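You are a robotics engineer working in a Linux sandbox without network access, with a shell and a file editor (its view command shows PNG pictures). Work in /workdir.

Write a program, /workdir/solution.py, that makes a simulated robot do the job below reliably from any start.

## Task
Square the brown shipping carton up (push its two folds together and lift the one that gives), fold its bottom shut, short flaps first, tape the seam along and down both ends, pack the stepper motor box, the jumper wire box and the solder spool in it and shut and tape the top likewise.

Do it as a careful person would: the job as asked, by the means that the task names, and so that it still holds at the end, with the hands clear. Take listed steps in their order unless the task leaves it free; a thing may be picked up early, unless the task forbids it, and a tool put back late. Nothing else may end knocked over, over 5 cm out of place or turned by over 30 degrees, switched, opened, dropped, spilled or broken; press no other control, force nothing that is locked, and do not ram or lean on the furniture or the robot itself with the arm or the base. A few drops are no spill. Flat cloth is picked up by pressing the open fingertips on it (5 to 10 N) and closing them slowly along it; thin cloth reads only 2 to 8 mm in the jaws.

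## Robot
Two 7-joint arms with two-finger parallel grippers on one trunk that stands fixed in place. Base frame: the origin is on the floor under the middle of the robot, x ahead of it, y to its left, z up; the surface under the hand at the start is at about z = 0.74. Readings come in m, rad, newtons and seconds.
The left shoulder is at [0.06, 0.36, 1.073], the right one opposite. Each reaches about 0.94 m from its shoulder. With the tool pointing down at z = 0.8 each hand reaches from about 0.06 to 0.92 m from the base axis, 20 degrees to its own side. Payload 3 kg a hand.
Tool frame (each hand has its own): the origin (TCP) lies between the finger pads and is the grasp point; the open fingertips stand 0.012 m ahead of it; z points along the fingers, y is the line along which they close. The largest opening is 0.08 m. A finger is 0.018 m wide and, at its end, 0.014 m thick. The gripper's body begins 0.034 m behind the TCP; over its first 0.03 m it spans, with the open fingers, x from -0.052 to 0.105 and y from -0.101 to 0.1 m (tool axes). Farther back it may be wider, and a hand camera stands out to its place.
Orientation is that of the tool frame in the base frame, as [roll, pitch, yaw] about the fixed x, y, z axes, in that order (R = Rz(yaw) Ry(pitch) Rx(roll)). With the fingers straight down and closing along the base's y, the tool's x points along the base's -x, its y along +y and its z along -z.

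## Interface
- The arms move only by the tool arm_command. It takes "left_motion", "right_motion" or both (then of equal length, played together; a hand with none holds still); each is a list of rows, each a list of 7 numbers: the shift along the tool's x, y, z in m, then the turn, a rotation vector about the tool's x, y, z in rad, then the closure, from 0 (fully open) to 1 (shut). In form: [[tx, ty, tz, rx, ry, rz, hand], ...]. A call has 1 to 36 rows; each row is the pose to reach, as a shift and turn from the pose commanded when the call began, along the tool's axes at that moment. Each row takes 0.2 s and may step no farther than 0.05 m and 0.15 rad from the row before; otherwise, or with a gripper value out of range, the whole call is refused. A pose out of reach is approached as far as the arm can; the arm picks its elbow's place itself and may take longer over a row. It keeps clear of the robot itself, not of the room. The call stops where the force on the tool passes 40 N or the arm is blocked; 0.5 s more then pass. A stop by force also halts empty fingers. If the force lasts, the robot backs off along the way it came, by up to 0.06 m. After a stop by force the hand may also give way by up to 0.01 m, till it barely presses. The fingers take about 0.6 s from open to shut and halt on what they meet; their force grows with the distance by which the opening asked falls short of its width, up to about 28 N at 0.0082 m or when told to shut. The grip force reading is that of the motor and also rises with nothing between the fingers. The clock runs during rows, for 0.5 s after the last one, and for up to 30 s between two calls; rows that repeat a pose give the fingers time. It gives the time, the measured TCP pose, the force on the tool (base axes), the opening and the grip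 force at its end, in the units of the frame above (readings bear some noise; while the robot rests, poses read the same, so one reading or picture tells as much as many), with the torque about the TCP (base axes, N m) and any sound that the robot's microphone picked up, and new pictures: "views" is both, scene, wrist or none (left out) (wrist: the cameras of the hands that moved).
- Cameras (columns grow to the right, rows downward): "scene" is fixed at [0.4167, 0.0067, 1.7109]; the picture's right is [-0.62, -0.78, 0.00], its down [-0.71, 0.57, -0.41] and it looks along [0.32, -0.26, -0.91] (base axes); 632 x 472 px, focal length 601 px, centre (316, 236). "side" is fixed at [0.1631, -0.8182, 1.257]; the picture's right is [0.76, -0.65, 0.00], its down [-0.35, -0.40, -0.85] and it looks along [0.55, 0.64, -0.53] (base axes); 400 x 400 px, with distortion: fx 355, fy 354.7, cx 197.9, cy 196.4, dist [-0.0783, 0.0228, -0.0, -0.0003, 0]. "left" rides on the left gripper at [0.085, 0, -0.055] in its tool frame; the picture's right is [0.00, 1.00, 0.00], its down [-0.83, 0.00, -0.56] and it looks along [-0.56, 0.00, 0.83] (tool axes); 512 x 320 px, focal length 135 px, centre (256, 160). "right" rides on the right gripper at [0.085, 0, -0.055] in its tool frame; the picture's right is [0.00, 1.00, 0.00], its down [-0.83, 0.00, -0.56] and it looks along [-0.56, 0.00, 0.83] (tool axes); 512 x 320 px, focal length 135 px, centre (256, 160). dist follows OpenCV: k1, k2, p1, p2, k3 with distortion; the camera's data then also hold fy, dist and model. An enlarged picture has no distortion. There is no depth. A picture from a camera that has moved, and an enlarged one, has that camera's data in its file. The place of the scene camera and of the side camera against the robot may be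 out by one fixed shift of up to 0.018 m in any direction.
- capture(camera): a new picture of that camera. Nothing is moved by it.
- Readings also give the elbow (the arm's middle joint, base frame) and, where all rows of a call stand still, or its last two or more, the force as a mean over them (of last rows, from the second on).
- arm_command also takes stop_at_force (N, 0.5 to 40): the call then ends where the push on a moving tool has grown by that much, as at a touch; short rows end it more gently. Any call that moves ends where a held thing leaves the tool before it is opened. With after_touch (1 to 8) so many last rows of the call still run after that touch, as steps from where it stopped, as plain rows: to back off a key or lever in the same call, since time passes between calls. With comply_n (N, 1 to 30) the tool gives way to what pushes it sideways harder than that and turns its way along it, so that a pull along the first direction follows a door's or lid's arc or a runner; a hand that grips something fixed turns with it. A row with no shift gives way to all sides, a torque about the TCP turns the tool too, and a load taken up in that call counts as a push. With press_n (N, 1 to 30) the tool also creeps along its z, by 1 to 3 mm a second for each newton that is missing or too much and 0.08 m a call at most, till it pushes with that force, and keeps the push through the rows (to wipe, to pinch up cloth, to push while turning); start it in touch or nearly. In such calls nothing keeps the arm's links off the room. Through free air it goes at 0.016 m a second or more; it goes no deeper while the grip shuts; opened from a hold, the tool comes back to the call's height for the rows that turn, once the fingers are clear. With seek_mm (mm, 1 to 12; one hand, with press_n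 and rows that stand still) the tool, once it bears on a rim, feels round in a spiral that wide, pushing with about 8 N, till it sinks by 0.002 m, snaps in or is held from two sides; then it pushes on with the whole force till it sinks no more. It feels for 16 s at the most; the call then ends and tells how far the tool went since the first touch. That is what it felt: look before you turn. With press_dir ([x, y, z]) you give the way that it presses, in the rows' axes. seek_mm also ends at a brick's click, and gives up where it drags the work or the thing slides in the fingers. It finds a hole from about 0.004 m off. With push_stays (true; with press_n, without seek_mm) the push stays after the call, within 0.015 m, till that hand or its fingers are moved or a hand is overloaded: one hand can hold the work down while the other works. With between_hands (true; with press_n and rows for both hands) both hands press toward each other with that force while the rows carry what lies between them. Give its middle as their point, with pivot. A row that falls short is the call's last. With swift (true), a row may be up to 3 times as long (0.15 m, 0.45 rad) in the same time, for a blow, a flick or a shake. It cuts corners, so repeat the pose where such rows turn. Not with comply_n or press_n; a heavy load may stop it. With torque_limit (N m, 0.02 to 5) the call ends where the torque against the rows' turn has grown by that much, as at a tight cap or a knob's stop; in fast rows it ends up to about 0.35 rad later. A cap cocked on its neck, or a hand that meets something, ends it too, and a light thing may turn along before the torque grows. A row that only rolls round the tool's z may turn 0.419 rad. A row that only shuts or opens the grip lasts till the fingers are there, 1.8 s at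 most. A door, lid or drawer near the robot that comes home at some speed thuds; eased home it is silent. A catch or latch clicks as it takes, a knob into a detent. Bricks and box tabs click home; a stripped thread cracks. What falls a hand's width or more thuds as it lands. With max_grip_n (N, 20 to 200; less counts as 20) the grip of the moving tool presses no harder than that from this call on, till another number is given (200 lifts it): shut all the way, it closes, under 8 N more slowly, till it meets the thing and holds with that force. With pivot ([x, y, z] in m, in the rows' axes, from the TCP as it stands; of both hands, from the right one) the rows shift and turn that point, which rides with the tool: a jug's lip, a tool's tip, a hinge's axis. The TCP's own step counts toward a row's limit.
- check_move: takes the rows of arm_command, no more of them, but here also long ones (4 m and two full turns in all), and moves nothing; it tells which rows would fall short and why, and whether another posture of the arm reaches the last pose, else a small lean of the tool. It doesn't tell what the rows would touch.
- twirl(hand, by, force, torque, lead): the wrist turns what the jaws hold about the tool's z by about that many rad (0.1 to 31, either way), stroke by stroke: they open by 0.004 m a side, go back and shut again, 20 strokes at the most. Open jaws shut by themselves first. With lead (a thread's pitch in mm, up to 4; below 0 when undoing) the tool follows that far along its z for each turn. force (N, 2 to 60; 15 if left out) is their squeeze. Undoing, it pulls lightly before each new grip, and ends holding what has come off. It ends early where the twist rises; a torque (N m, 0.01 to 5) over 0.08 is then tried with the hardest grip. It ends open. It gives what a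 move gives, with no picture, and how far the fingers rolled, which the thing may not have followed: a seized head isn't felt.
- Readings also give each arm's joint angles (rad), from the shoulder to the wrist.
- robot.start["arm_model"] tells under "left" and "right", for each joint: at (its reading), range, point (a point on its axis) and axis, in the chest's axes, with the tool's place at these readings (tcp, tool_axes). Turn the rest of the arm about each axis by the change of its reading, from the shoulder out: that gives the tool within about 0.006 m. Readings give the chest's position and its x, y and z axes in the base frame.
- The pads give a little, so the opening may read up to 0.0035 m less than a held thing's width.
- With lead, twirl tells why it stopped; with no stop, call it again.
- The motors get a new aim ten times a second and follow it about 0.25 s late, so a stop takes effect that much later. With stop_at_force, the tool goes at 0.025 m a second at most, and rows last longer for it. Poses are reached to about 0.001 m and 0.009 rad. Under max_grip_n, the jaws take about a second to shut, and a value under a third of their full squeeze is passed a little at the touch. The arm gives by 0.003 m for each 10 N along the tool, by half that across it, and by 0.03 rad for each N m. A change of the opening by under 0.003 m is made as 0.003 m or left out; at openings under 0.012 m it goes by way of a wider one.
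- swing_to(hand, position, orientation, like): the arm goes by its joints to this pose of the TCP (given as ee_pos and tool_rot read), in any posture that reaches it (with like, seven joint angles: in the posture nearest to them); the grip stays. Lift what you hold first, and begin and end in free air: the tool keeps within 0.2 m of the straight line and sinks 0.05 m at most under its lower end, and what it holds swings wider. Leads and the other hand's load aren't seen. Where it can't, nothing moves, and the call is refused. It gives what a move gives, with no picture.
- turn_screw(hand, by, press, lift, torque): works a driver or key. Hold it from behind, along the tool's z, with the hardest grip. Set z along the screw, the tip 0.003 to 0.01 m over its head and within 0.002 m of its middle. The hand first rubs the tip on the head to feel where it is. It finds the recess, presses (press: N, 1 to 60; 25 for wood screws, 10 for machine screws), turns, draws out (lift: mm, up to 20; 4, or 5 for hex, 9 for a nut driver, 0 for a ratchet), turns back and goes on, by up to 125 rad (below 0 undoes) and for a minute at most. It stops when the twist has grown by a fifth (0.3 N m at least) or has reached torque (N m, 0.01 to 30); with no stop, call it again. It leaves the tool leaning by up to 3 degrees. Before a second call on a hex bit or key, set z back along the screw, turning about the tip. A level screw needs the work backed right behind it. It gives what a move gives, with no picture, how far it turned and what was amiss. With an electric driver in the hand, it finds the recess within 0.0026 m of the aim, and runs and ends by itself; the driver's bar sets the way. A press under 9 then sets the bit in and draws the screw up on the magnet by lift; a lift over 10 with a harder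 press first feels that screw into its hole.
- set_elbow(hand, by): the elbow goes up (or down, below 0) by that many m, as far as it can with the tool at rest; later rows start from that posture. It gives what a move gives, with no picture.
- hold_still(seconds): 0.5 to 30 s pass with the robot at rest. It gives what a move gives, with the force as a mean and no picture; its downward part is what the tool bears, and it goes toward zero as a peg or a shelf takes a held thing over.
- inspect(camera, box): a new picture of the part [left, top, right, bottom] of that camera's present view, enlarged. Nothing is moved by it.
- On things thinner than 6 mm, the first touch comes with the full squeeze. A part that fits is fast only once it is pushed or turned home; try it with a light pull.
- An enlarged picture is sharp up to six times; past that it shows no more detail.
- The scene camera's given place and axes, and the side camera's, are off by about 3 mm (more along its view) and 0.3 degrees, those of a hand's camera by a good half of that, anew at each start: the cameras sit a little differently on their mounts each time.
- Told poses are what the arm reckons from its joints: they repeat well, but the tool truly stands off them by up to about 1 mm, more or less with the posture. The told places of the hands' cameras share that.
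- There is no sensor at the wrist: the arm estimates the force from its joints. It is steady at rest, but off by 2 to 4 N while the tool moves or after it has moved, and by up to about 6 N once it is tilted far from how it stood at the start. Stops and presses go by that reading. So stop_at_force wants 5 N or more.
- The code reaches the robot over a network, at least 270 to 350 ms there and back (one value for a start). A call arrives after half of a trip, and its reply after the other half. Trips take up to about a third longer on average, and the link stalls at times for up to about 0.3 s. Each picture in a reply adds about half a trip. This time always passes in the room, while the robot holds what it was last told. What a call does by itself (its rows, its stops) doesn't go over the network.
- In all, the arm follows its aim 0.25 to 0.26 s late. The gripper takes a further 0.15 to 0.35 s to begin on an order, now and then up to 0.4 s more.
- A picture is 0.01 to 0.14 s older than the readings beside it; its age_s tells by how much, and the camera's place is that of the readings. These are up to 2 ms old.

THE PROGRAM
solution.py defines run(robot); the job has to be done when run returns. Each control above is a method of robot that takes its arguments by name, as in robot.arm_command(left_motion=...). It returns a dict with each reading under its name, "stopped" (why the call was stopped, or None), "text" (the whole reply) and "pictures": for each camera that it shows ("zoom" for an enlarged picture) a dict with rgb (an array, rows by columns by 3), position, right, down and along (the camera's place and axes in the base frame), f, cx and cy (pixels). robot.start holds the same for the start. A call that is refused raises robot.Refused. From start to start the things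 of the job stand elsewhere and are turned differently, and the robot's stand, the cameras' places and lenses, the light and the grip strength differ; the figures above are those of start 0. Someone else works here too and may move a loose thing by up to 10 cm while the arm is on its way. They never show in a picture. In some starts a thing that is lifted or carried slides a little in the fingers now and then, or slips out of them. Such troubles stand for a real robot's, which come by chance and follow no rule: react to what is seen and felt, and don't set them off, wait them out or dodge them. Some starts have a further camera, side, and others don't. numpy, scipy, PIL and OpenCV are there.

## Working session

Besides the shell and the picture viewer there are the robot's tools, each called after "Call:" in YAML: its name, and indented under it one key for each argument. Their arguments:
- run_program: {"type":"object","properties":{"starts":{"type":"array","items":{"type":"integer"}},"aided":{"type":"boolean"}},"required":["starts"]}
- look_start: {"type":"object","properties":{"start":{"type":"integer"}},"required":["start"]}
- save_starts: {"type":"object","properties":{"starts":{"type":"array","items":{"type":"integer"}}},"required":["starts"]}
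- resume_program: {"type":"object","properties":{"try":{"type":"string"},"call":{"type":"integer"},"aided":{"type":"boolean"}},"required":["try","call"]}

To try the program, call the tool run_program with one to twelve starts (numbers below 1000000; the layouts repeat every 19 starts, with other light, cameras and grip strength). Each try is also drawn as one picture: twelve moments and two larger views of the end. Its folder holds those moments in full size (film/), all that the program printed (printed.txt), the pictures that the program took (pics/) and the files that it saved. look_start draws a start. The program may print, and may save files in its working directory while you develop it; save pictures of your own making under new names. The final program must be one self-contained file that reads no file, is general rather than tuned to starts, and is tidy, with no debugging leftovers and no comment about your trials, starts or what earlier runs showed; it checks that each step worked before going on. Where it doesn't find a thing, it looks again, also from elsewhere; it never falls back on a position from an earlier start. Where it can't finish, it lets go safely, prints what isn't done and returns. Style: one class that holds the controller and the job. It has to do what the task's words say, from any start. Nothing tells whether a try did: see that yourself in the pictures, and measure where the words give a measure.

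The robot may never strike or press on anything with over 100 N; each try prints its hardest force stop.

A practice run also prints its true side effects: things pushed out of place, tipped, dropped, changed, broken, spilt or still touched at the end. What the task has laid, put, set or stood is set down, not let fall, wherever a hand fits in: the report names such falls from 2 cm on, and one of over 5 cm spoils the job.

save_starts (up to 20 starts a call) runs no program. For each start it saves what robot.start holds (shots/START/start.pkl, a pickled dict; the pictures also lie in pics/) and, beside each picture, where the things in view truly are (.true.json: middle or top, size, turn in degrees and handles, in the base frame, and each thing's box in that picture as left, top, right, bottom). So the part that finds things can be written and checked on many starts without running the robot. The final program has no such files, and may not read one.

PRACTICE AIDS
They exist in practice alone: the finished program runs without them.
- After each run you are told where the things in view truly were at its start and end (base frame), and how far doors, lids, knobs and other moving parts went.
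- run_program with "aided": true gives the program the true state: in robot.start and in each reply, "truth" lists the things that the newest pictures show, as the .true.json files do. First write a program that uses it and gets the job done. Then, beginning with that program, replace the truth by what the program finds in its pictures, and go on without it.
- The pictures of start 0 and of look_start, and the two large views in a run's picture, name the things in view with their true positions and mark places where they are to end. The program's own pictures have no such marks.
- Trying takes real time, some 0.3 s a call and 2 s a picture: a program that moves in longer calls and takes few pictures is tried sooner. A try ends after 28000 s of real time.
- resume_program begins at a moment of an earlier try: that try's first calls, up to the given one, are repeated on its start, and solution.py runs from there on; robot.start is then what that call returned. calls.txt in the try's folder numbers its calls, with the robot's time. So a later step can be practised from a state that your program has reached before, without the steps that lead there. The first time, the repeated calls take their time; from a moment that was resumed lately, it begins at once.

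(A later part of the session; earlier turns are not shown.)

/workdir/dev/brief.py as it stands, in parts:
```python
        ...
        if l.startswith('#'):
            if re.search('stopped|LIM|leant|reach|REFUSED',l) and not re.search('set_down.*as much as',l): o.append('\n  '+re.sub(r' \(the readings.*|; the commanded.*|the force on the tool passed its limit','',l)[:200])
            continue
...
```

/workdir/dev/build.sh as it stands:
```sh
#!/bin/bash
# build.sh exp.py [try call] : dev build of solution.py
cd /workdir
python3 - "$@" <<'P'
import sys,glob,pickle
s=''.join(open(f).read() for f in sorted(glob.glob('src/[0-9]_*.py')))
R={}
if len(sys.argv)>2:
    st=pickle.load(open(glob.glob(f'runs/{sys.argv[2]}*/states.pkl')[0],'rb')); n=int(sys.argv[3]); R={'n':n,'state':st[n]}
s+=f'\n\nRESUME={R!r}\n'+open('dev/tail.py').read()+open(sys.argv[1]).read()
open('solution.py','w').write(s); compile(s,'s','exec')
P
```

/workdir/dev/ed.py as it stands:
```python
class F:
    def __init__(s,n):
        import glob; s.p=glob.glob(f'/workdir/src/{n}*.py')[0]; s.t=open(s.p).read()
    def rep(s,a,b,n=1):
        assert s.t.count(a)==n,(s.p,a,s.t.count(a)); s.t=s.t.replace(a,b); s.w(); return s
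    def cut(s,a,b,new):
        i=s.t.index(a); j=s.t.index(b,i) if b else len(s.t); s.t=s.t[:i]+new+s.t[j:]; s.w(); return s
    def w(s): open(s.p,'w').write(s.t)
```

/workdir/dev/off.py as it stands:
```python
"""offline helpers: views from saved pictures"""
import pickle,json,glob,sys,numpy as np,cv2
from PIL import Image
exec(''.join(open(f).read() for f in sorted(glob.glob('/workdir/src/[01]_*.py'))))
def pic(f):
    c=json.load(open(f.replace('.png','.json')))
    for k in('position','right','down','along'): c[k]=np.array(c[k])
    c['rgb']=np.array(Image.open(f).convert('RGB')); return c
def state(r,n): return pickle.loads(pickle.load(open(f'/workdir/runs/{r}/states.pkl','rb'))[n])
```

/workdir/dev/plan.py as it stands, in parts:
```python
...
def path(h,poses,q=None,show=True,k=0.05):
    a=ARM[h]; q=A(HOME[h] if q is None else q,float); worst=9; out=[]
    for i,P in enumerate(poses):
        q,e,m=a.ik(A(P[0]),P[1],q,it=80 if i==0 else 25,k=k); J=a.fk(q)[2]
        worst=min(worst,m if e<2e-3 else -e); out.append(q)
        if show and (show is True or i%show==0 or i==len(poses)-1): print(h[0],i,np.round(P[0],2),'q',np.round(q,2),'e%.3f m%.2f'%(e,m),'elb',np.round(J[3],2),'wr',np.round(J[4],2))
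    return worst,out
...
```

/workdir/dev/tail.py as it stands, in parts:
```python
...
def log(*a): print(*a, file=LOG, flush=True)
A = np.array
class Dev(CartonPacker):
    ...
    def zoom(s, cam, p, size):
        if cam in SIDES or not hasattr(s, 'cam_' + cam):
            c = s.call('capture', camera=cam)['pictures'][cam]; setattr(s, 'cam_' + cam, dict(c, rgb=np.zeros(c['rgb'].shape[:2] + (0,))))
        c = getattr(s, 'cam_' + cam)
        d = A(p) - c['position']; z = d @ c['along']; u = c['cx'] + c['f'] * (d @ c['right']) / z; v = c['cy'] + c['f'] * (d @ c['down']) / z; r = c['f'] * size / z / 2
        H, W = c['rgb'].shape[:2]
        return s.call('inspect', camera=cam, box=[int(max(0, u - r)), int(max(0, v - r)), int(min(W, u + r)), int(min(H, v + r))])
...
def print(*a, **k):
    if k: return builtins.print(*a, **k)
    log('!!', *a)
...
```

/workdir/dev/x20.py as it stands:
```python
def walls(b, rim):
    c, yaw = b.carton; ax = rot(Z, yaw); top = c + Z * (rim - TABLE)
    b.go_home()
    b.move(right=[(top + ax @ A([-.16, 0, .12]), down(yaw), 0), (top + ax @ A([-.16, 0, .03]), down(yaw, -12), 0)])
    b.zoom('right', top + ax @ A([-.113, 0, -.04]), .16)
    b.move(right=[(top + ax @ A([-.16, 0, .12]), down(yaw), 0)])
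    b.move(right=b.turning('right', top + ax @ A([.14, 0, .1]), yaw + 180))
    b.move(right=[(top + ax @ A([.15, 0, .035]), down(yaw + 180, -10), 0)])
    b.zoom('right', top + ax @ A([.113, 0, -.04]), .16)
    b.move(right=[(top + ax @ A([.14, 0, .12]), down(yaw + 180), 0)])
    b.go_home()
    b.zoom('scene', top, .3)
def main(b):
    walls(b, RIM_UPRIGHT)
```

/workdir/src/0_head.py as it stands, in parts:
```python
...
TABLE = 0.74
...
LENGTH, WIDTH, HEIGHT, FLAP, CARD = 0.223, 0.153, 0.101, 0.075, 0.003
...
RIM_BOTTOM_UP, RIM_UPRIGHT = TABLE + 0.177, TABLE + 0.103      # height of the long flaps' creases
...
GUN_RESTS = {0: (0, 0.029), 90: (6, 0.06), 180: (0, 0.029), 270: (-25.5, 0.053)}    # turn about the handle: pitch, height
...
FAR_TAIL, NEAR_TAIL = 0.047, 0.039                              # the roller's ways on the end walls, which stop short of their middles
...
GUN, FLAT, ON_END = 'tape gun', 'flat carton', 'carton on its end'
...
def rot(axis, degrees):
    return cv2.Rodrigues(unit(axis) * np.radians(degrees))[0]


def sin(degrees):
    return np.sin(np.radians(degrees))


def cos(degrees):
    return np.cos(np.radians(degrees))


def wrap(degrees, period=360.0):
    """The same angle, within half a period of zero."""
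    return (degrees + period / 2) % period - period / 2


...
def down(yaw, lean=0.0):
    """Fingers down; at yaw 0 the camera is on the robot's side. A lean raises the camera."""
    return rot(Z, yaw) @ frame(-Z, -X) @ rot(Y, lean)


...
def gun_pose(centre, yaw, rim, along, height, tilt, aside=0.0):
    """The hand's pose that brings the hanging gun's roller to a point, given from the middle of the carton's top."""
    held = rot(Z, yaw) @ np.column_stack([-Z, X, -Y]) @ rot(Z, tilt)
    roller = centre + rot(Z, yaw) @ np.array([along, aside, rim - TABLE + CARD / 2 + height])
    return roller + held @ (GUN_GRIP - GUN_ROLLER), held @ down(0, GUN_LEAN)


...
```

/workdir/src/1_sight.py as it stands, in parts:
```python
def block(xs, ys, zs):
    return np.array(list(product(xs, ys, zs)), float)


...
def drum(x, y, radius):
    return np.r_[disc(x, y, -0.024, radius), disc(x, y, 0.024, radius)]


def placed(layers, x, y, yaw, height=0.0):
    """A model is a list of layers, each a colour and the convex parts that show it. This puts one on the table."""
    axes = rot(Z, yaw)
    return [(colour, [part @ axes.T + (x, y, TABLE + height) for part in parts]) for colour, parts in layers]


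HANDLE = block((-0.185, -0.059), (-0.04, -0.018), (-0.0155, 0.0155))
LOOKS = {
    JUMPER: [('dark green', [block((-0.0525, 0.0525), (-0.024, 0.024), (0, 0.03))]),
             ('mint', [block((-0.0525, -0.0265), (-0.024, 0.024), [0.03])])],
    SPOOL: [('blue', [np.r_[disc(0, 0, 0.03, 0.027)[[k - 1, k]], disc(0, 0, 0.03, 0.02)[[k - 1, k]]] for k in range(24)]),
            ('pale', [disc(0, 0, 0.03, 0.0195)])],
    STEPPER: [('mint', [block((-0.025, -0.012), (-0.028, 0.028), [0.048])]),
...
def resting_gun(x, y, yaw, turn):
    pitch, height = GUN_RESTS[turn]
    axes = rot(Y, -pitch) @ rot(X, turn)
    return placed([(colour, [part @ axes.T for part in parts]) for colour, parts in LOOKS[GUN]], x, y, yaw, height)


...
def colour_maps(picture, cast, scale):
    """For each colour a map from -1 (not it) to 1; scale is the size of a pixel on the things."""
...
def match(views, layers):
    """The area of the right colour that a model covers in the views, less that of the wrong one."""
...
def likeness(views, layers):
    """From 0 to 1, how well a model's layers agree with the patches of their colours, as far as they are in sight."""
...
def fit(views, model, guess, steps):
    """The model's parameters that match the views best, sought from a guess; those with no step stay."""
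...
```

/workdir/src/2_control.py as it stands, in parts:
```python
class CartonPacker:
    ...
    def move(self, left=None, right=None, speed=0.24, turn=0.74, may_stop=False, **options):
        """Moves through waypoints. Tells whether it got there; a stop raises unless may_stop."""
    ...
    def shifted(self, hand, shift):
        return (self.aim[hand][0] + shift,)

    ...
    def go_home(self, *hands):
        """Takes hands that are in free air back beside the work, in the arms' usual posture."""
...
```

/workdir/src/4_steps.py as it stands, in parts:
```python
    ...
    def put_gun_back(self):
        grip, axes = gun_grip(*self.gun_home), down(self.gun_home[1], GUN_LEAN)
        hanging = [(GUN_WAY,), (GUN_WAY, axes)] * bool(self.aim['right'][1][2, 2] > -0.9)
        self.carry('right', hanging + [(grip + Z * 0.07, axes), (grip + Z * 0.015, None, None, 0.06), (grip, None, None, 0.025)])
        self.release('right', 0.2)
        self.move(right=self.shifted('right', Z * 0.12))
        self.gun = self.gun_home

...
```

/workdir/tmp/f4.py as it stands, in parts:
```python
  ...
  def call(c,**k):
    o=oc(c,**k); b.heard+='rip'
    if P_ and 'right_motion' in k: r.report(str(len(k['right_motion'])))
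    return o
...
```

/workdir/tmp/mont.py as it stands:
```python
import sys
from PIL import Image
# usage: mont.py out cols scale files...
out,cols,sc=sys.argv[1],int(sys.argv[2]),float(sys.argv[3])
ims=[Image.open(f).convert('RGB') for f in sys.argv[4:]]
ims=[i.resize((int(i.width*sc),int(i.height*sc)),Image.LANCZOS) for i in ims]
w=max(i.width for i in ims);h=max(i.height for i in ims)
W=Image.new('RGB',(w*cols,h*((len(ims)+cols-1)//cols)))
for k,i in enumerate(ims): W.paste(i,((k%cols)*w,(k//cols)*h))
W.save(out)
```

Call:
resume_program:
  try: "057_start6"
  call: 192
  aided: true

```text
start 6: the program ran to its end; ended at 666 s after 159 calls; force stops 0; side effects: none; picture: runs/061_start6/film.png
truly, at the start (base frame, m): brown shipping carton middle [0.522, -0.162, 0.742], turned -131.0 degrees; stepper motor box middle [0.53, 0.087, 0.764], turned 152.0 degrees; brown shipping carton inside top [0.489, -0.133, 0.818], turned -131.0 degrees; jumper wire box middle [0.748, -0.119, 0.755], turned 67.0 degrees; solder spool middle [0.74, 0.112, 0.755], turned -98.0 degrees; brown shipping carton back top flap middle [0.49, -0.334, 0.751], turned to 0.0 degrees (shut 90.0, open 0.0); brown shipping carton back wall middle [0.423, -0.275, 0.751], turned to 178.0 degrees (shut 90.0, open 0.0); brown shipping carton front top flap middle [0.589, -0.221, 0.742], turned to 0.0 degrees (shut 90.0, open 0.0); brown shipping carton left top flap middle [0.609, -0.192, 0.748], turned to 0.0 degrees (shut 90.0, open 0.0); brown shipping carton back bottom flap middle [0.356, -0.216, 0.751], turned to 0.0 degrees (shut 90.0, open 0.0); brown shipping carton left wall middle [0.545, -0.136, 0.748], turned to 2.0 degrees (shut 90.0, open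 0.0); brown shipping carton right bottom flap middle [0.336, -0.245, 0.744], turned to -0.0 degrees (shut 90.0, open 0.0); red tape gun middle [0.642, -0.498, 0.769], turned 10.0 degrees; purple resistor block middle [0.612, 0.418, 0.765], turned -90.0 degrees; brown shipping carton front bottom flap middle [0.455, -0.104, 0.742], turned to 0.0 degrees (shut 90.0, open 0.0); blue resistor block middle [0.682, 0.418, 0.765], turned -90.0 degrees
truly, at the end (base frame, m): brown shipping carton middle [0.561, 0.033, 0.866], turned -159.0 degrees; stepper motor box middle [0.741, 0.07, 0.764], turned 45.0 degrees; brown shipping carton inside top [0.588, -0.039, 0.911], turned -159.0 degrees; jumper wire box middle [0.78, 0.2, 0.755], turned 90.0 degrees; solder spool middle [0.68, 0.21, 0.755], turned 27.0 degrees; brown shipping carton front bottom flap middle [0.574, -0.003, 0.917], turned to 90.4 degrees (shut 90.0, open 0.0); brown shipping carton right bottom flap middle [0.517, -0.067, 0.911], turned to 93.9 degrees (shut 90.0, open 0.0); brown shipping carton left bottom flap middle [0.653, -0.012, 0.911], turned to 93.5 degrees (shut 90.0, open 0.0); brown shipping carton front top flap middle [0.561, 0.033, 0.778], turned to 0.4 degrees (shut 90.0, open 0.0); purple resistor block middle [0.612, 0.418, 0.765], turned -90.0 degrees; brown shipping carton back bottom flap middle [0.596, -0.077, 0.917], turned to 90.4 degrees (shut 90.0, open 0.0); brown shipping carton right wall middle [0.48, -0.08, 0.866], turned to 87.4 degrees (shut 90.0, open 0.0); brown shipping carton left wall middle [0.69, -0.001, 0.866], turned to 87.4 degrees (shut 90.0, open 0.0); transistor block middle [0.612, 0.47, 0.766], turned -90.0 degrees; blue resistor block middle [0.682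, 0.418, 0.765], turned -90.0 degrees; block holder middle [0.647, 0.47, 0.748], turned -90.0 degrees
truly, parts that move: brown shipping carton back top flap turns from 90 (shut) to 0 (open) degrees: 0 at the start, 0 to 2.6 on the way, 1.4 at the end; brown shipping carton back wall turns from 90 (shut) to 0 (open) degrees: 178 at the start, 92.6 to 178 on the way, 92.6 at the end; brown shipping carton front top flap turns from 90 (shut) to 0 (open) degrees: 0 at the start, -0.3 to 1.3 on the way, 0.4 at the end; brown shipping carton left top flap turns from 90 (shut) to 0 (open) degrees: 0 at the start, 0 to 0 on the way, 0 at the end; brown shipping carton back bottom flap turns from 90 (shut) to 0 (open) degrees: 0 at the start, 0 to 90.4 on the way, 90.4 at the end; brown shipping carton left wall turns from 90 (shut) to 0 (open) degrees: 2 at the start, 2 to 87.4 on the way, 87.4 at the end; brown shipping carton right bottom flap turns from 90 (shut) to 0 (open) degrees: -0 at the start, -0 to 94 on the way, 93.9 at the end; brown shipping carton front bottom flap turns from 90 (shut) to 0 (open) degrees: 0 at the start, 0 to 90.4 on the way, 90.4 at the end
```

```bash
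cd /workdir; grep -vE "go_home|locate|walls|drop \||back_off|release|take_gun|seize|put_gun_back" runs/061_start6/log.txt | cut -c1-150 | sed 's/; the commanded.*//'
```

```text
== 5 tape the bottom @192 t325
   s194 scene q33 (0.703,-0.550,289,270) tape gun
   s195 right q87 (0.678,-0.485,9,0) tape gun
   m197 meas sr q86 (0.677,-0.483,9,0) d2 tape gun
   m200 meas slr q94 (0.586,-0.039,20,3,100,44) d1 standing err(3,1,0.0) T bbf:45 bw:93 fbf:44 lbf:94 rbf:94
#201 t334 hold_flaps_s |l e[0,1,1] F[-2,-1,0]
   m204 conf slr q95 (0.587,-0.038,20,3,100,44) d1 standing err(4,2,0.0) T bbf:45 bw:93 fbf:44 lbf:94 rbf:94
#205 t338 hold_flaps_s |l e[0,0,1] F[-1,1,-1]
#206 t341 hold_flaps_s |l e[0,-1,5] F[-1,1,12]
   m208 meas r q90 (0.674,-0.481,10,0) d3 tape gun err(3,1,0.0)
#212 t355 run_tape |r e[1,0,0] F[0,-2,-5] gap22.0
#213 t359 run_tape |r e[0,1,0] F[0,-2,-3] gap22.0
#214 t362 roll |r e[1,0,0] F[4,0,-4] gap22.3 heard: rip
#215 t366 roll |r e[0,0,0] F[1,-2,-1] gap22.0 heard: rip
#216 t368 run_tape |r e[0,0,2] F[1,-2,3] gap22.0 heard: rip
#217 t372 run_tape |l e[0,1,0] F[-4,2,-2]
#218 t373 run_tape |l e[0,0,6] F[-1,0,11]
#219 t379 roll |r e[1,0,1] F[1,-3,2] gap22.6 heard: rip, rip, rip, rip
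#220 t382 roll |r e[-1,0,0] F[-2,-3,-2] gap23.2
#221 t384 roll |r e[0,0,0] F[-2,-3,-1] gap23.2
#222 t386 run_tape |r e[1,0,0] F[1,-3,-5] gap23.2 heard: snap
#223 t389 run_tape |r e[1,0,0] F[0,-2,-6] gap22.0
#224 t391 run_tape |l e[0,0,0] F[-1,0,-2]
   m232 meas sr q86 (0.680,-0.483,9,0) d6 tape gun
   m235 meas slr q91 (0.586,-0.039,20,3,92,87) d0 standing err(4,1,-0.2) T bw:93 lbf:94 rbf:94
#236 t415 hold_flaps_s |l e[0,0,0] F[0,0,-2]
   m239 conf slr q93 (0.587,-0.038,20,3,92,87) d2 standing err(5,2,-0.2) T bw:93 lbf:94 rbf:94
#240 t418 hold_flaps_s |l e[0,1,0] F[-1,1,0]
#241 t421 hold_flaps_s |l e[0,0,5] F[-1,0,10]
   m243 meas r q91 (0.678,-0.482,10,0) d2 tape gun err(4,-1,-0.5)
#247 t434 run_tape |r e[1,0,1] F[0,-4,-4] gap22.0
#248 t438 run_tape |r e[1,0,1] F[0,-3,-3] gap22.0
#249 t441 roll |r e[2,0,0] F[5,0,-5] gap22.3 heard: rip
#250 t446 roll |r e[0,0,0] F[1,-2,-2] gap22.0 heard: rip
#251 t447 run_tape |r e[0,0,2] F[0,-2,4] gap22.0 heard: rip
#252 t451 run_tape |l e[0,0,1] F[-3,0,-2]
#253 t453 run_tape |l e[0,0,6] F[-3,0,9]
#254 t459 roll |r e[0,0,1] F[2,-3,0] gap22.6 heard: rip, rip, rip, rip
#255 t462 roll |r e[0,0,-1] F[-3,-3,-1] gap22.9
#256 t463 roll |r e[0,0,0] F[-2,-2,-1] gap22.9
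#257 t465 run_tape |r e[0,0,0] F[0,-2,-3] gap22.9 heard: snap
#258 t469 run_tape |r e[0,1,1] F[1,-4,-4] gap22.0
#259 t472 run_tape |l e[1,-1,0] F[-2,-1,-4]
   m267 meas sr q86 (0.678,-0.483,9,0) d4 tape gun
   m270 meas slr q92 (0.587,-0.039,20,3,93,86) d1 standing err(4,0,-0.0) T bw:93 lbf:94 rbf:94
#271 t496 hold_flaps_s |l e[0,-1,-1] F[-2,1,-1]
   m274 conf slr q93 (0.588,-0.038,20,3,93,86) d1 standing err(4,1,-0.0) T bw:93 lbf:94 rbf:94
#275 t499 hold_flaps_s |l e[0,0,0] F[-1,0,-1]
#276 t502 hold_flaps_s |l e[0,-2,5] F[-1,2,9]
   m278 meas r q90 (0.675,-0.482,9,0) d3 tape gun err(2,-1,-0.5)
#282 t516 run_tape |r e[0,0,0] F[0,-3,-4] gap22.0
#283 t520 run_tape |r e[0,-1,1] F[1,-2,-3] gap22.0
#284 t522 roll |r e[0,0,0] F[5,-2,-4] gap22.6 heard: rip
#285 t527 roll |r e[0,0,1] F[1,-3,1] gap22.0 heard: rip, rip
#286 t528 run_tape |r e[-1,0,3] F[1,-3,4] gap22.0
#287 t532 run_tape |l e[0,0,0] F[-2,0,-3]
#288 t534 run_tape |l e[0,-1,6] F[-5,-2,12]
#289 t540 roll |r e[0,0,1] F[2,-2,0] gap22.6 heard: rip, rip, rip, rip
#290 t543 roll |r e[-2,0,0] F[-2,-5,-1] gap22.9
#291 t544 roll |r e[-1,0,0] F[-3,-4,-1] gap22.9
#292 t546 run_tape |r e[-1,0,0] F[-1,-3,-5] gap23.2 heard: snap
#293 t549 run_tape |r e[-1,-1,0] F[0,-3,-4] gap22.0
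#294 t551 run_tape |l e[1,0,-1] F[-1,0,-2]
   m302 meas sr q86 (0.680,-0.483,9,0) d6 tape gun
   m305 meas slr q92 (0.587,-0.040,21,3,94,87) d0 standing err(3,0,0.6) T bw:93 lbf:94 rbf:94
#306 t576 hold_flaps_s |l e[0,0,1] F[-1,2,-2]
   m309 conf slr q93 (0.588,-0.038,21,3,94,87) d2 standing err(4,2,0.6) T bw:93 lbf:94 rbf:94
#310 t579 hold_flaps_s |l e[0,0,0] F[-2,-1,-1]
#311 t582 hold_flaps_s |l e[0,-2,5] F[-2,1,9]
   m313 meas r q90 (0.678,-0.482,9,0) d2 tape gun err(4,-2,-0.7)
#317 t596 run_tape |r e[0,0,0] F[2,-2,-5] gap22.0
#318 t600 run_tape |r e[0,0,1] F[1,-2,-4] gap22.0
#319 t602 roll |r e[2,-1,0] F[4,-1,-5] gap22.6 heard: rip
#320 t607 roll |r e[0,0,0] F[1,-2,-1] gap22.0 heard: rip
#321 t608 run_tape |r e[0,0,2] F[1,-2,4] gap22.0 heard: rip
#322 t612 run_tape |l e[0,0,1] F[-1,0,-1]
#323 t614 run_tape |l e[0,0,6] F[-5,1,11]
#324 t619 roll |r e[0,0,1] F[1,-1,2] gap22.3 heard: rip, rip, rip, rip
#325 t622 roll |r e[0,-1,0] F[-2,-2,-2] gap22.9
#326 t624 roll |r e[-1,0,0] F[-2,-3,-2] gap22.9
#327 t626 run_tape |r e[0,-1,0] F[1,-2,-4] gap23.2
#328 t627 run_tape |r e[0,0,0] F[-3,-4,-3] gap23.2 heard: snap
#329 t631 run_tape |r e[0,0,1] F[1,-2,-4] gap22.0
#330 t633 run_tape |l e[0,0,0] F[0,1,-1]
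!! Starting over, since a move was cut short (stopped in row 25 (right hand): the held thing left the tool
   m337 meas sr q0 (0.792,-0.638,-39,270) d193 tape gun err(203,-105,-125.9) TRUE180 tilt176
   s339 scene q0 
   s340 right q49 (0.586,-0.529,88,180) tape gun err(-3,4,0.6) TRUE180 tilt176
   s342 scene q40 (0.611,-0.814,288,90) tape gun err(22,-281,-159.3) TRUE180 tilt176
   s343 right q50 (0.591,-0.529,85,180) tape gun err(2,4,-1.9) TRUE180 tilt176
   s347 scene q52 (0.515,-0.814,266,180) tape gun
   s348 right q57 (0.589,-0.529,85,180) tape gun
^^^^^^^^^^^^^^^^^^^^^^^^^^^^^^^^^^^^^^^^^^^^
  File "solution.py", line 565, in find_gun
                      ~~~~~~~~~~~^^^^^^^^^^^^^^^^^^^^^^^^^^^^^^^^^^^^^^^^^^^^^^^^^^^^^^^^^^^^^^^^^^^^^^^^^^^^^^^^^^^^^^^^^^^^^^^^^^^^^
    raise LookupError(f'the {what} is not to be seen')
LookupError: the tape gun is not to be seen

   PEEK 351 IG bbf:90 fbf:90 ftf:0 lbf:94 lw:87 rbf:94 rw:87 stepper :[0.741, 0.07, 0.764] y45.0 c inside:[0.588, -0.039, 0.911] y-159.0 jumper w:[0.7
```

```bash
cd /workdir; for s in 3 7 11; do grep -E "^#[0-9]+ t[0-9]+ (run_tape|roll) \|r" runs/057_start$s/log.txt | grep -o "gap[0-9.]*" | tr '\n' ' '; echo; done; python3 - <<'P'
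import glob,cv2,numpy as np
fs=sorted(glob.glob('/workdir/runs/061_start6/pics/*.png'))[-12:]
print([f.split('/')[-1] for f in fs])
ims=[]
for f in fs:
    if 'right' in f: ims.append(cv2.resize(cv2.imread(f)[40:240,130:380],None,fx=1.6,fy=1.6,interpolation=cv2.INTER_CUBIC))
cv2.imwrite('/workdir/tmp/a.png',np.hstack(ims[:3]))
P
```

```text
gap22.0 gap22.6 gap22.0 gap22.0 gap22.4 gap22.4 gap22.4 gap22.6 gap22.0 gap22.0 gap22.6 gap22.0 gap22.0 gap22.4 gap22.6 gap22.7 gap22.8 gap22.0 
gap22.0 gap22.4 gap22.0 gap22.0 gap22.2 gap22.0 gap22.0 gap22.0 gap22.0 gap22.0 gap22.4 gap22.0 gap22.0 gap22.0 gap22.0 gap22.0 gap22.0 gap22.0 
gap22.0 gap22.6 gap22.1 gap22.1 gap22.2 gap22.4 gap22.4 gap22.4 gap22.0 gap22.0 gap22.6 gap22.0 gap22.0 gap22.2 gap22.4 gap22.4 gap22.5 gap22.1 
['359_zoom.png', '384_zoom.png', '385_zoom.png', '387_scene.png', '388_right.png', '390_scene.png', '391_right.png', '395_scene.png', '396_right.png', '397_scene.png', '398_left.png', '399_right.png']
```

View /workdir/tmp/a.png

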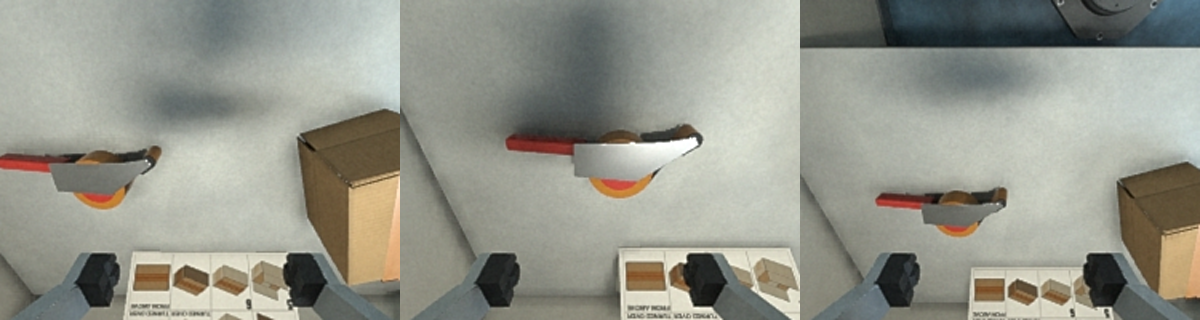

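```bash
cd /workdir; python3 - <<'P'
import sys; sys.path.insert(0,'dev')
from ed import F
f=F('1')
f.rep('''    return placed([(colour, [part @ axes.T for part in parts]) for colour, parts in LOOKS[GUN]], x, y, yaw, height)''',
'''    head = [ROLL[ROLL[:, 1] > 0.014]] if turn == 180 else [ROLL, np.r_[drum(0.11, -0.0595, 0.012), drum(0.025, -0.02, 0.02)]]
    parts = [part @ axes.T for part in (HANDLE, *head)]
    return placed([('red', parts[:1]), ('warm', parts)], x, y, yaw, height)''')
f.rep("def resting_gun(x, y, yaw, turn):\n",'''def resting_gun(x, y, yaw, turn):
    """The tape gun, turned about its handle from lying on its plate. From above, the plate hides most of the roll."""
''')
f.cut(",\n    GUN: [('red', [HANDLE])","\n\n# From close by","}")
f.rep("HANDLE = block((-0.185, -0.059), (-0.04, -0.018), (-0.0155, 0.0155))\n","HANDLE, ROLL = block((-0.185, -0.059), (-0.04, -0.018), (-0.0155, 0.0155)), drum(0, 0, 0.055)\n")
P
cat > tmp/g2.py <<'P'
import sys; sys.path.insert(0,'/workdir/dev')
from off import *
cast=state('057_start6',192)['cameras']['right']['cast']
for f in (388,391,396):
    v=pic(f'runs/061_start6/pics/{f}_right.png'); c=np.array([.589,-.533,TABLE]); yaw=87
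    sc=(c-v['position'])@v['along']/v['f']; v=dict(v,scale=sc,**colour_maps(v,cast,sc)); o=[]
    for t in GUN_RESTS:
        g=fit([v],resting_gun,(c[0]+.005,c[1]-.005,yaw+5,t),(.006,.006,8,0)); o.append(f"{t}: q{likeness([v],resting_gun(*g))*100:.0f} m{match([v],resting_gun(*g))*1e4:.0f}"+(f" err{np.round([(g[0]-c[0])*1e3,(g[1]-c[1])*1e3,g[2]-yaw],1)}" if t==180 else ''))
    print(f,*o,sep=' | ')
P
python3 tmp/g2.py
sed -n '/^def walls/,/^def main/p' dev/x20.py | grep -v "^def main" > dev/lib2.py
cat >> dev/lib2.py <<'P'
def probe(b, rim, tag=''):
    """true roller place in the carton's frame, and the gun's tilt"""
    n0 = b.n; b.call('capture', camera='scene'); t = b.T.get('red tape gun')
    if not t or t['n'] <= n0: b.call('capture', camera='left'); t = b.T.get('red tape gun')
    if not t or t['n'] <= n0: return log('   no truth')
    w = b.T['c inside']; yaw = 22 + wrap(w['yaw'] - 22, 180); ax = rot(Z, yaw)
    top = A([*w['top'][:2], rim + CARD / 2]) - ax @ X * .002
    d = (A(t['centre']) - t['handles'][0]) @ ax; tilt = np.degrees(np.arctan2(d[0], -d[2])) - 10.9
    h = (A(t['handles'][0]) - top) @ ax; r = h + A([.234 * sin(tilt) - .03 * cos(tilt), d[1] * 2.5, -.234 * cos(tilt) - .03 * sin(tilt)])
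    log(f'   PROBE {tag} tilt{tilt:.1f} roller{np.round(r * 1000).astype(int).tolist()}')
P
cat > dev/x33.py <<'P'
def main(b):
    centre, yaw = b.carton; rim = RIM_BOTTOM_UP; end = (LENGTH + CARD) / 2; sag = -.0019
    gun = lambda along, height, tilt, aside=0.: gun_pose(centre, yaw, rim, along, height + sag, tilt, aside)
    def roll(*p, speed=.03):
        b.move(right=[gun(*q) for q in p], speed=speed); probe(b, rim, str(np.round(p[-1], 3)))
    probe(b, rim)
    roll((0.03, 0.008, 28), speed=.07); roll((0.04 - end, 0.007, 42), speed=.07); roll((-end, 0.007, 58), speed=.07)
    for out, height in ((0.008, 0.006), (0.016, 0.001), (0.016, -0.004), (0.003, -0.011), (0.002, -0.02), (0.002, -0.028), (.002, -NEAR_TAIL)): roll((-end - out, height, 58))
    b.zoom('side', centre, .4) if 'side' in b.robot.start['pictures'] else 0
    for out, tilt in ((0.006, 48), (0.006, 38)): roll((-end - out, -NEAR_TAIL, tilt))
    b.move(right=[gun(-end - 0.04, -NEAR_TAIL, tilt) + (None, 0.06), gun(-end - 0.04, 0.03, 30), gun(-0.05, 0.05, 0, -0.25)])
    b.move(left=b.shifted('left', Z * .1)); b.put_gun_back(); walls(b, rim)
P
cat dev/lib2.py >> dev/x33.py; dev/build.sh dev/x33.py 061_start6 218
```

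```text
388 | 0: q7 m-104 | 90: q22 m-105 | 180: q58 m41 err[-0.   4.2 -0.6] | 270: q0 m-152
391 | 0: q0 m-165 | 90: q0 m-88 | 180: q65 m58 err[ 3.   3.4 -2.7] | 270: q0 m0
396 | 0: q18 m-93 | 90: q54 m1 | 180: q63 m55 err[ 4.   5.2 -3.2] | 270: q0 m-136
```

Call:
resume_program:
  try: "061_start6"
  call: 218
  aided: true

```text
start 6: the program ran to its end; ended at 447 s after 46 calls; force stops 0; side effects: none; picture: runs/062_start6/film.png
truly, at the start (base frame, m): brown shipping carton middle [0.522, -0.162, 0.742], turned -131.0 degrees; stepper motor box middle [0.53, 0.087, 0.764], turned 152.0 degrees; brown shipping carton inside top [0.489, -0.133, 0.818], turned -131.0 degrees; jumper wire box middle [0.748, -0.119, 0.755], turned 67.0 degrees; solder spool middle [0.74, 0.112, 0.755], turned -98.0 degrees; brown shipping carton back top flap middle [0.49, -0.334, 0.751], turned to 0.0 degrees (shut 90.0, open 0.0); brown shipping carton back wall middle [0.423, -0.275, 0.751], turned to 178.0 degrees (shut 90.0, open 0.0); brown shipping carton front top flap middle [0.589, -0.221, 0.742], turned to 0.0 degrees (shut 90.0, open 0.0); brown shipping carton left top flap middle [0.609, -0.192, 0.748], turned to 0.0 degrees (shut 90.0, open 0.0); brown shipping carton back bottom flap middle [0.356, -0.216, 0.751], turned to 0.0 degrees (shut 90.0, open 0.0); brown shipping carton left wall middle [0.545, -0.136, 0.748], turned to 2.0 degrees (shut 90.0, open 0.0); brown shipping carton right bottom flap middle [0.336, -0.245, 0.744], turned to -0.0 degrees (shut 90.0, open 0.0); red tape gun middle [0.642, -0.498, 0.769], turned 10.0 degrees; purple resistor block middle [0.612, 0.418, 0.765], turned -90.0 degrees; brown shipping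 carton front bottom flap middle [0.455, -0.104, 0.742], turned to 0.0 degrees (shut 90.0, open 0.0); blue resistor block middle [0.682, 0.418, 0.765], turned -90.0 degrees
truly, at the end (base frame, m): brown shipping carton middle [0.56, 0.034, 0.866], turned -160.0 degrees; stepper motor box middle [0.741, 0.07, 0.764], turned 45.0 degrees; brown shipping carton inside top [0.587, -0.038, 0.911], turned -160.0 degrees; jumper wire box middle [0.78, 0.2, 0.755], turned 90.0 degrees; solder spool middle [0.68, 0.21, 0.755], turned 27.0 degrees; brown shipping carton right bottom flap middle [0.515, -0.066, 0.911], turned to 94.0 degrees (shut 90.0, open 0.0); brown shipping carton front bottom flap middle [0.573, -0.002, 0.917], turned to 90.4 degrees (shut 90.0, open 0.0); brown shipping carton right wall middle [0.479, -0.078, 0.866], turned to 87.4 degrees (shut 90.0, open 0.0); brown shipping carton back bottom flap middle [0.594, -0.077, 0.917], turned to 90.4 degrees (shut 90.0, open 0.0); brown shipping carton back wall middle [0.607, -0.113, 0.866], turned to 92.6 degrees (shut 90.0, open 0.0); brown shipping carton left bottom flap middle [0.652, -0.013, 0.911], turned to 93.6 degrees (shut 90.0, open 0.0); brown shipping carton front top flap middle [0.56, 0.033, 0.778], turned to 1.3 degrees (shut 90.0, open 0.0); purple resistor block middle [0.612, 0.418, 0.765], turned -90.0 degrees; brown shipping carton right top flap middle [0.478, -0.078, 0.782], turned to -0.0 degrees (shut 90.0, open 0.0); brown shipping carton back top flap middle [0.607, -0.112, 0.778], turned to 1.3 degrees (shut 90.0, open 0.0); brown shipping carton left wall middle [0.689, -0.001, 0.866], turned to 87.4 degrees (shut 90.0, open 0.0)
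truly, parts that move: brown shipping carton back top flap turns from 90 (shut) to 0 (open) degrees: 0 at the start, 0 to 1.5 on the way, 1.3 at the end; brown shipping carton back wall turns from 90 (shut) to 0 (open) degrees: 178 at the start, 92.6 to 178 on the way, 92.6 at the end; brown shipping carton front top flap turns from 90 (shut) to 0 (open) degrees: 0 at the start, 0 to 1.3 on the way, 1.3 at the end; brown shipping carton left top flap turns from 90 (shut) to 0 (open) degrees: 0 at the start, 0 to 0 on the way, 0 at the end; brown shipping carton back bottom flap turns from 90 (shut) to 0 (open) degrees: 0 at the start, 0 to 90.4 on the way, 90.4 at the end; brown shipping carton left wall turns from 90 (shut) to 0 (open) degrees: 2 at the start, 2 to 87.4 on the way, 87.4 at the end; brown shipping carton right bottom flap turns from 90 (shut) to 0 (open) degrees: -0 at the start, -0 to 94 on the way, 94 at the end; brown shipping carton front bottom flap turns from 90 (shut) to 0 (open) degrees: 0 at the start, 0 to 90.4 on the way, 90.4 at the end
```

```bash
cd /workdir; grep -E "roll|PROBE|truth|Error" runs/062_start6/log.txt | cut -c1-120; python3 tmp/mont.py tmp/a.png 3 0.75 $(ls runs/062_start6/pics/*zoom.png | tail -3)
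```

```text
   PROBE  tilt20.0 roller[92, 4, 13]
#220 t376 roll |r e[1,0,3] F[3,-3,8] gap22.3 heard: rip
   PROBE [ 0.03   0.008 28.   ] tilt29.8 roller[36, 2, 14]
#222 t379 roll |r e[0,0,1] F[1,-2,3] gap22.6 heard: rip, rip
   PROBE [-0.073  0.007 42.   ] tilt44.5 roller[-67, 4, 13]
#224 t382 roll |r e[0,0,1] F[2,-2,2] gap22.6 heard: rip
   PROBE [-0.113  0.007 58.   ] tilt60.1 roller[-110, 4, 13]
#226 t384 roll |r e[0,0,-1] F[0,-3,-4] gap22.3 LIM q[-0.1,-0.45,0.23,2.91,1.54,1.52,-0.34]
   PROBE [-0.121  0.006 58.   ] tilt55.6 roller[-128, 2, -1]
#228 t386 roll |r e[0,0,-1] F[3,-3,-4] gap22.0 LIM q[-0.1,-0.47,0.23,2.93,1.54,1.52,-0.36]
   PROBE [-0.129  0.001 58.   ] tilt56.1 roller[-134, 2, -4]
#230 t388 roll |r e[0,0,0] F[2,-3,-2] gap22.0 LIM q[-0.1,-0.45,0.23,2.93,1.54,1.52,-0.37]
   PROBE [-0.129 -0.004 58.   ] tilt56.2 roller[-134, 3, -8]
#232 t389 roll |r e[-1,0,-1] F[-4,-4,-3] gap22.9 LIM q[-0.1,-0.38,0.24,2.89,1.55,1.5,-0.39]
   PROBE [-0.116 -0.011 58.   ] tilt53.6 roller[-129, 0, -21]
#234 t391 roll |r e[0,0,0] F[-2,-2,-2] gap22.9
   PROBE [-0.115 -0.02  58.   ] tilt53.4 roller[-128, 0, -31]
#236 t393 roll |r e[0,0,0] F[-2,-4,-2] gap22.9
   PROBE [-0.115 -0.028 58.   ] tilt53.4 roller[-128, 0, -39]
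#238 t395 roll |r e[0,0,0] F[-1,-3,-2] gap22.9
   PROBE [-0.115 -0.039 58.   ] tilt53.6 roller[-127, -1, -49]
#240 t398 roll |r e[0,-1,0] F[2,-5,-4] gap23.2
   PROBE [-0.119 -0.039 48.   ] tilt44.6 roller[-129, -1, -45]
#242 t400 roll |r e[1,0,0] F[1,-3,-5] gap23.2
   PROBE [-0.119 -0.039 38.   ] tilt34.5 roller[-131, 0, -43]
```

View /workdir/tmp/a.png

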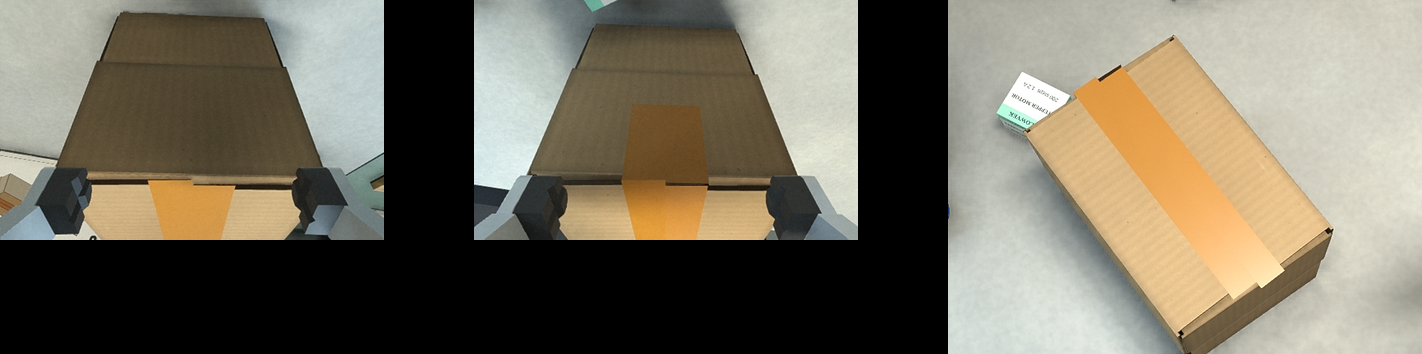

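```bash
cd /workdir; python3 - <<'P'
s=open('/workdir/dev/x33.py').read()
s=s.replace("((0.008, 0.006), (0.016, 0.001), (0.016, -0.004), (0.003, -0.011), (0.002, -0.02), (0.002, -0.028), (.002, -NEAR_TAIL))","((0.008, 0.007), (0.016, 0.004), (0.016, 0.002), (0.003, 0.0), (0.002, -0.01), (0.002, -0.02), (0.002, -0.028), (.002, -NEAR_TAIL))")
s=s.replace("walls(b, rim)\ndef","near_wall(b, rim)\ndef")
s+='''
def near_wall(b, rim):
    c, yaw = b.carton; ax = rot(Z, yaw); top = c + Z * (rim - TABLE)
    b.go_home()
    b.move(right=[(top + ax @ A([-.16, 0, .12]), down(yaw), 0), (top + ax @ A([-.16, 0, .03]), down(yaw, -12), 0)])
    b.zoom('right', top + ax @ A([-.113, 0, -.04]), .16)
'''
open('/workdir/dev/x33.py','w').write(s)
P
dev/build.sh dev/x33.py 061_start6 218
```

```text
(no output)
```

Call:
resume_program:
  try: "061_start6"
  call: 218
  aided: true

```text
start 6: the program ran to its end; ended at 430 s after 38 calls; force stops 0; side effects: none; picture: runs/063_start6/film.png
truly, at the start (base frame, m): brown shipping carton middle [0.522, -0.162, 0.742], turned -131.0 degrees; stepper motor box middle [0.53, 0.087, 0.764], turned 152.0 degrees; brown shipping carton inside top [0.489, -0.133, 0.818], turned -131.0 degrees; jumper wire box middle [0.748, -0.119, 0.755], turned 67.0 degrees; solder spool middle [0.74, 0.112, 0.755], turned -98.0 degrees; brown shipping carton back top flap middle [0.49, -0.334, 0.751], turned to 0.0 degrees (shut 90.0, open 0.0); brown shipping carton back wall middle [0.423, -0.275, 0.751], turned to 178.0 degrees (shut 90.0, open 0.0); brown shipping carton front top flap middle [0.589, -0.221, 0.742], turned to 0.0 degrees (shut 90.0, open 0.0); brown shipping carton left top flap middle [0.609, -0.192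, 0.748], turned to 0.0 degrees (shut 90.0, open 0.0); brown shipping carton back bottom flap middle [0.356, -0.216, 0.751], turned to 0.0 degrees (shut 90.0, open 0.0); brown shipping carton left wall middle [0.545, -0.136, 0.748], turned to 2.0 degrees (shut 90.0, open 0.0); brown shipping carton right bottom flap middle [0.336, -0.245, 0.744], turned to -0.0 degrees (shut 90.0, open 0.0); red tape gun middle [0.642, -0.498, 0.769], turned 10.0 degrees; purple resistor block middle [0.612, 0.418, 0.765], turned -90.0 degrees; brown shipping carton front bottom flap middle [0.455, -0.104, 0.742], turned to 0.0 degrees (shut 90.0, open 0.0); blue resistor block middle [0.682, 0.418, 0.765], turned -90.0 degrees
truly, at the end (base frame, m): brown shipping carton middle [0.56, 0.033, 0.866], turned -160.0 degrees; stepper motor box middle [0.741, 0.07, 0.764], turned 45.0 degrees; brown shipping carton inside top [0.587, -0.039, 0.911], turned -160.0 degrees; jumper wire box middle [0.78, 0.2, 0.755], turned 90.0 degrees; solder spool middle [0.68, 0.21, 0.755], turned 27.0 degrees; brown shipping carton right bottom flap middle [0.515, -0.067, 0.911], turned to 94.0 degrees (shut 90.0, open 0.0); brown shipping carton right wall middle [0.479, -0.078, 0.866], turned to 87.4 degrees (shut 90.0, open 0.0); brown shipping carton back bottom flap middle [0.594, -0.077, 0.917], turned to 90.4 degrees (shut 90.0, open 0.0); brown shipping carton front bottom flap middle [0.574, -0.002, 0.917], turned to 90.4 degrees (shut 90.0, open 0.0); brown shipping carton right top flap middle [0.479, -0.078, 0.782], turned to -0.0 degrees (shut 90.0, open 0.0); brown shipping carton back wall middle [0.607, -0.113, 0.866], turned to 92.6 degrees (shut 90.0, open 0.0); brown shipping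 carton left bottom flap middle [0.653, -0.013, 0.911], turned to 93.6 degrees (shut 90.0, open 0.0); brown shipping carton back top flap middle [0.607, -0.112, 0.778], turned to 1.3 degrees (shut 90.0, open 0.0); brown shipping carton front top flap middle [0.561, 0.033, 0.778], turned to 1.2 degrees (shut 90.0, open 0.0); brown shipping carton left wall middle [0.689, -0.001, 0.866], turned to 87.4 degrees (shut 90.0, open 0.0); brown shipping carton left top flap middle [0.689, -0.001, 0.782], turned to 0.0 degrees (shut 90.0, open 0.0)
truly, parts that move: brown shipping carton back top flap turns from 90 (shut) to 0 (open) degrees: 0 at the start, 0 to 1.3 on the way, 1.3 at the end; brown shipping carton back wall turns from 90 (shut) to 0 (open) degrees: 178 at the start, 92.6 to 178 on the way, 92.6 at the end; brown shipping carton front top flap turns from 90 (shut) to 0 (open) degrees: 0 at the start, 0 to 1.2 on the way, 1.2 at the end; brown shipping carton left top flap turns from 90 (shut) to 0 (open) degrees: 0 at the start, 0 to 0 on the way, 0 at the end; brown shipping carton back bottom flap turns from 90 (shut) to 0 (open) degrees: 0 at the start, 0 to 90.4 on the way, 90.4 at the end; brown shipping carton left wall turns from 90 (shut) to 0 (open) degrees: 2 at the start, 2 to 87.4 on the way, 87.4 at the end; brown shipping carton right bottom flap turns from 90 (shut) to 0 (open) degrees: -0 at the start, -0 to 94 on the way, 94 at the end; brown shipping carton front bottom flap turns from 90 (shut) to 0 (open) degrees: 0 at the start, 0 to 90.4 on the way, 90.4 at the end
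```

```bash
cd /workdir; grep -E "roll|PROBE|truth|Error|snap" runs/063_start6/log.txt | cut -c1-120 | sed 's/LIM q\[[^]]*\]//' | tail -n +8
```

```text
#226 t384 roll |r e[0,0,0] F[2,-4,-4] gap22.0 
   PROBE [-0.121  0.007 58.   ] tilt56.7 roller[-125, 2, 4]
#228 t386 roll |r e[0,0,1] F[3,-3,-3] gap22.0 
   PROBE [-0.129  0.004 58.   ] tilt56.4 roller[-134, 1, 1]
#230 t388 roll |r e[0,0,0] F[2,-3,-2] gap22.0 
   PROBE [-0.129  0.002 58.   ] tilt56.1 roller[-135, 2, -2]
#232 t389 roll |r e[0,0,-1] F[-3,-4,-3] gap22.9
   PROBE [-0.116  0.    58.   ] tilt53.6 roller[-128, 0, -10]
#234 t391 roll |r e[-1,0,0] F[-1,-2,-3] gap22.9
   PROBE [-0.115 -0.01  58.   ] tilt53.5 roller[-128, -2, -21]
#236 t393 roll |r e[0,0,0] F[-1,-4,-2] gap22.9
   PROBE [-0.115 -0.02  58.   ] tilt53.5 roller[-128, -2, -31]
#238 t395 roll |r e[0,0,0] F[-1,-3,-2] gap22.9
   PROBE [-0.115 -0.028 58.   ] tilt53.5 roller[-128, -3, -39]
#240 t397 roll |r e[0,-1,0] F[-1,-3,-2] gap23.2
   PROBE [-0.115 -0.039 58.   ] tilt53.5 roller[-128, -3, -50]
#242 t399 roll |r e[0,0,0] F[0,-4,-4] gap23.2
   PROBE [-0.119 -0.039 48.   ] tilt44.1 roller[-131, -3, -46]
#244 t402 roll |r e[0,0,0] F[0,-3,-5] gap23.2
   PROBE [-0.119 -0.039 38.   ] tilt33.6 roller[-133, -1, -44]
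#246 t406 main |r e[0,0,0] F[-1,-4,-3] gap22.0 heard: snap
```

```bash
cd /workdir; python3 - <<'P'
s=open('/workdir/dev/x33.py').read()
s=s.replace("for out, height in ((0.008, 0.007), (0.016, 0.004), (0.016, 0.002), (0.003, 0.0), (0.002, -0.01), (0.002, -0.02), (0.002, -0.028), (.002, -NEAR_TAIL)): roll((-end - out, height, 58))",
"for out, height, t in ((0.016, 0.004, 62), (0.016, -0.002, 66), (0.003, -0.006, 66), (0.002, -0.014, 66), (0.002, -0.022, 66), (0.002, -0.03, 66), (.002, -NEAR_TAIL, 66)): roll((-end - out, height, t))")
open('/workdir/dev/x33.py','w').write(s)
P
dev/build.sh dev/x33.py 061_start6 218
```

```text
(no output)
```

Call:
resume_program:
  try: "061_start6"
  call: 218
  aided: true

```text
start 6: the program ran to its end; ended at 432 s after 36 calls; force stops 0; side effects: none; picture: runs/064_start6/film.png
truly, at the start (base frame, m): brown shipping carton middle [0.522, -0.162, 0.742], turned -131.0 degrees; stepper motor box middle [0.53, 0.087, 0.764], turned 152.0 degrees; brown shipping carton inside top [0.489, -0.133, 0.818], turned -131.0 degrees; jumper wire box middle [0.748, -0.119, 0.755], turned 67.0 degrees; solder spool middle [0.74, 0.112, 0.755], turned -98.0 degrees; brown shipping carton back top flap middle [0.49, -0.334, 0.751], turned to 0.0 degrees (shut 90.0, open 0.0); brown shipping carton back wall middle [0.423, -0.275, 0.751], turned to 178.0 degrees (shut 90.0, open 0.0); brown shipping carton front top flap middle [0.589, -0.221, 0.742], turned to 0.0 degrees (shut 90.0, open 0.0); brown shipping carton left top flap middle [0.609, -0.192, 0.748], turned to 0.0 degrees (shut 90.0, open 0.0); brown shipping carton back bottom flap middle [0.356, -0.216, 0.751], turned to 0.0 degrees (shut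 90.0, open 0.0); brown shipping carton left wall middle [0.545, -0.136, 0.748], turned to 2.0 degrees (shut 90.0, open 0.0); brown shipping carton right bottom flap middle [0.336, -0.245, 0.744], turned to -0.0 degrees (shut 90.0, open 0.0); red tape gun middle [0.642, -0.498, 0.769], turned 10.0 degrees; purple resistor block middle [0.612, 0.418, 0.765], turned -90.0 degrees; brown shipping carton front bottom flap middle [0.455, -0.104, 0.742], turned to 0.0 degrees (shut 90.0, open 0.0); blue resistor block middle [0.682, 0.418, 0.765], turned -90.0 degrees
truly, at the end (base frame, m): brown shipping carton middle [0.561, 0.034, 0.866], turned -160.0 degrees; stepper motor box middle [0.741, 0.07, 0.764], turned 45.0 degrees; brown shipping carton inside top [0.587, -0.038, 0.911], turned -160.0 degrees; jumper wire box middle [0.78, 0.2, 0.755], turned 90.0 degrees; solder spool middle [0.68, 0.21, 0.755], turned 27.0 degrees; brown shipping carton right bottom flap middle [0.516, -0.067, 0.911], turned to 94.0 degrees (shut 90.0, open 0.0); brown shipping carton right wall middle [0.479, -0.078, 0.866], turned to 87.4 degrees (shut 90.0, open 0.0); brown shipping carton back bottom flap middle [0.595, -0.077, 0.917], turned to 90.4 degrees (shut 90.0, open 0.0); brown shipping carton front bottom flap middle [0.574, -0.002, 0.917], turned to 90.4 degrees (shut 90.0, open 0.0); brown shipping carton right top flap middle [0.479, -0.078, 0.782], turned to -0.0 degrees (shut 90.0, open 0.0); brown shipping carton back wall middle [0.608, -0.113, 0.866], turned to 92.6 degrees (shut 90.0, open 0.0); brown shipping carton left bottom flap middle [0.653, -0.013, 0.911], turned to 93.6 degrees (shut 90.0, open 0.0); brown shipping carton back top flap middle [0.608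, -0.112, 0.778], turned to 1.4 degrees (shut 90.0, open 0.0); brown shipping carton front top flap middle [0.561, 0.033, 0.778], turned to 1.1 degrees (shut 90.0, open 0.0); brown shipping carton left wall middle [0.689, -0.001, 0.866], turned to 87.4 degrees (shut 90.0, open 0.0); brown shipping carton left top flap middle [0.689, -0.001, 0.782], turned to 0.0 degrees (shut 90.0, open 0.0)
truly, parts that move: brown shipping carton back top flap turns from 90 (shut) to 0 (open) degrees: 0 at the start, 0 to 1.4 on the way, 1.4 at the end; brown shipping carton back wall turns from 90 (shut) to 0 (open) degrees: 178 at the start, 92.6 to 178 on the way, 92.6 at the end; brown shipping carton front top flap turns from 90 (shut) to 0 (open) degrees: 0 at the start, 0 to 1.1 on the way, 1.1 at the end; brown shipping carton left top flap turns from 90 (shut) to 0 (open) degrees: 0 at the start, 0 to 0 on the way, 0 at the end; brown shipping carton back bottom flap turns from 90 (shut) to 0 (open) degrees: 0 at the start, 0 to 90.4 on the way, 90.4 at the end; brown shipping carton left wall turns from 90 (shut) to 0 (open) degrees: 2 at the start, 2 to 87.4 on the way, 87.4 at the end; brown shipping carton right bottom flap turns from 90 (shut) to 0 (open) degrees: -0 at the start, -0 to 94 on the way, 94 at the end; brown shipping carton front bottom flap turns from 90 (shut) to 0 (open) degrees: 0 at the start, 0 to 90.4 on the way, 90.4 at the end
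```

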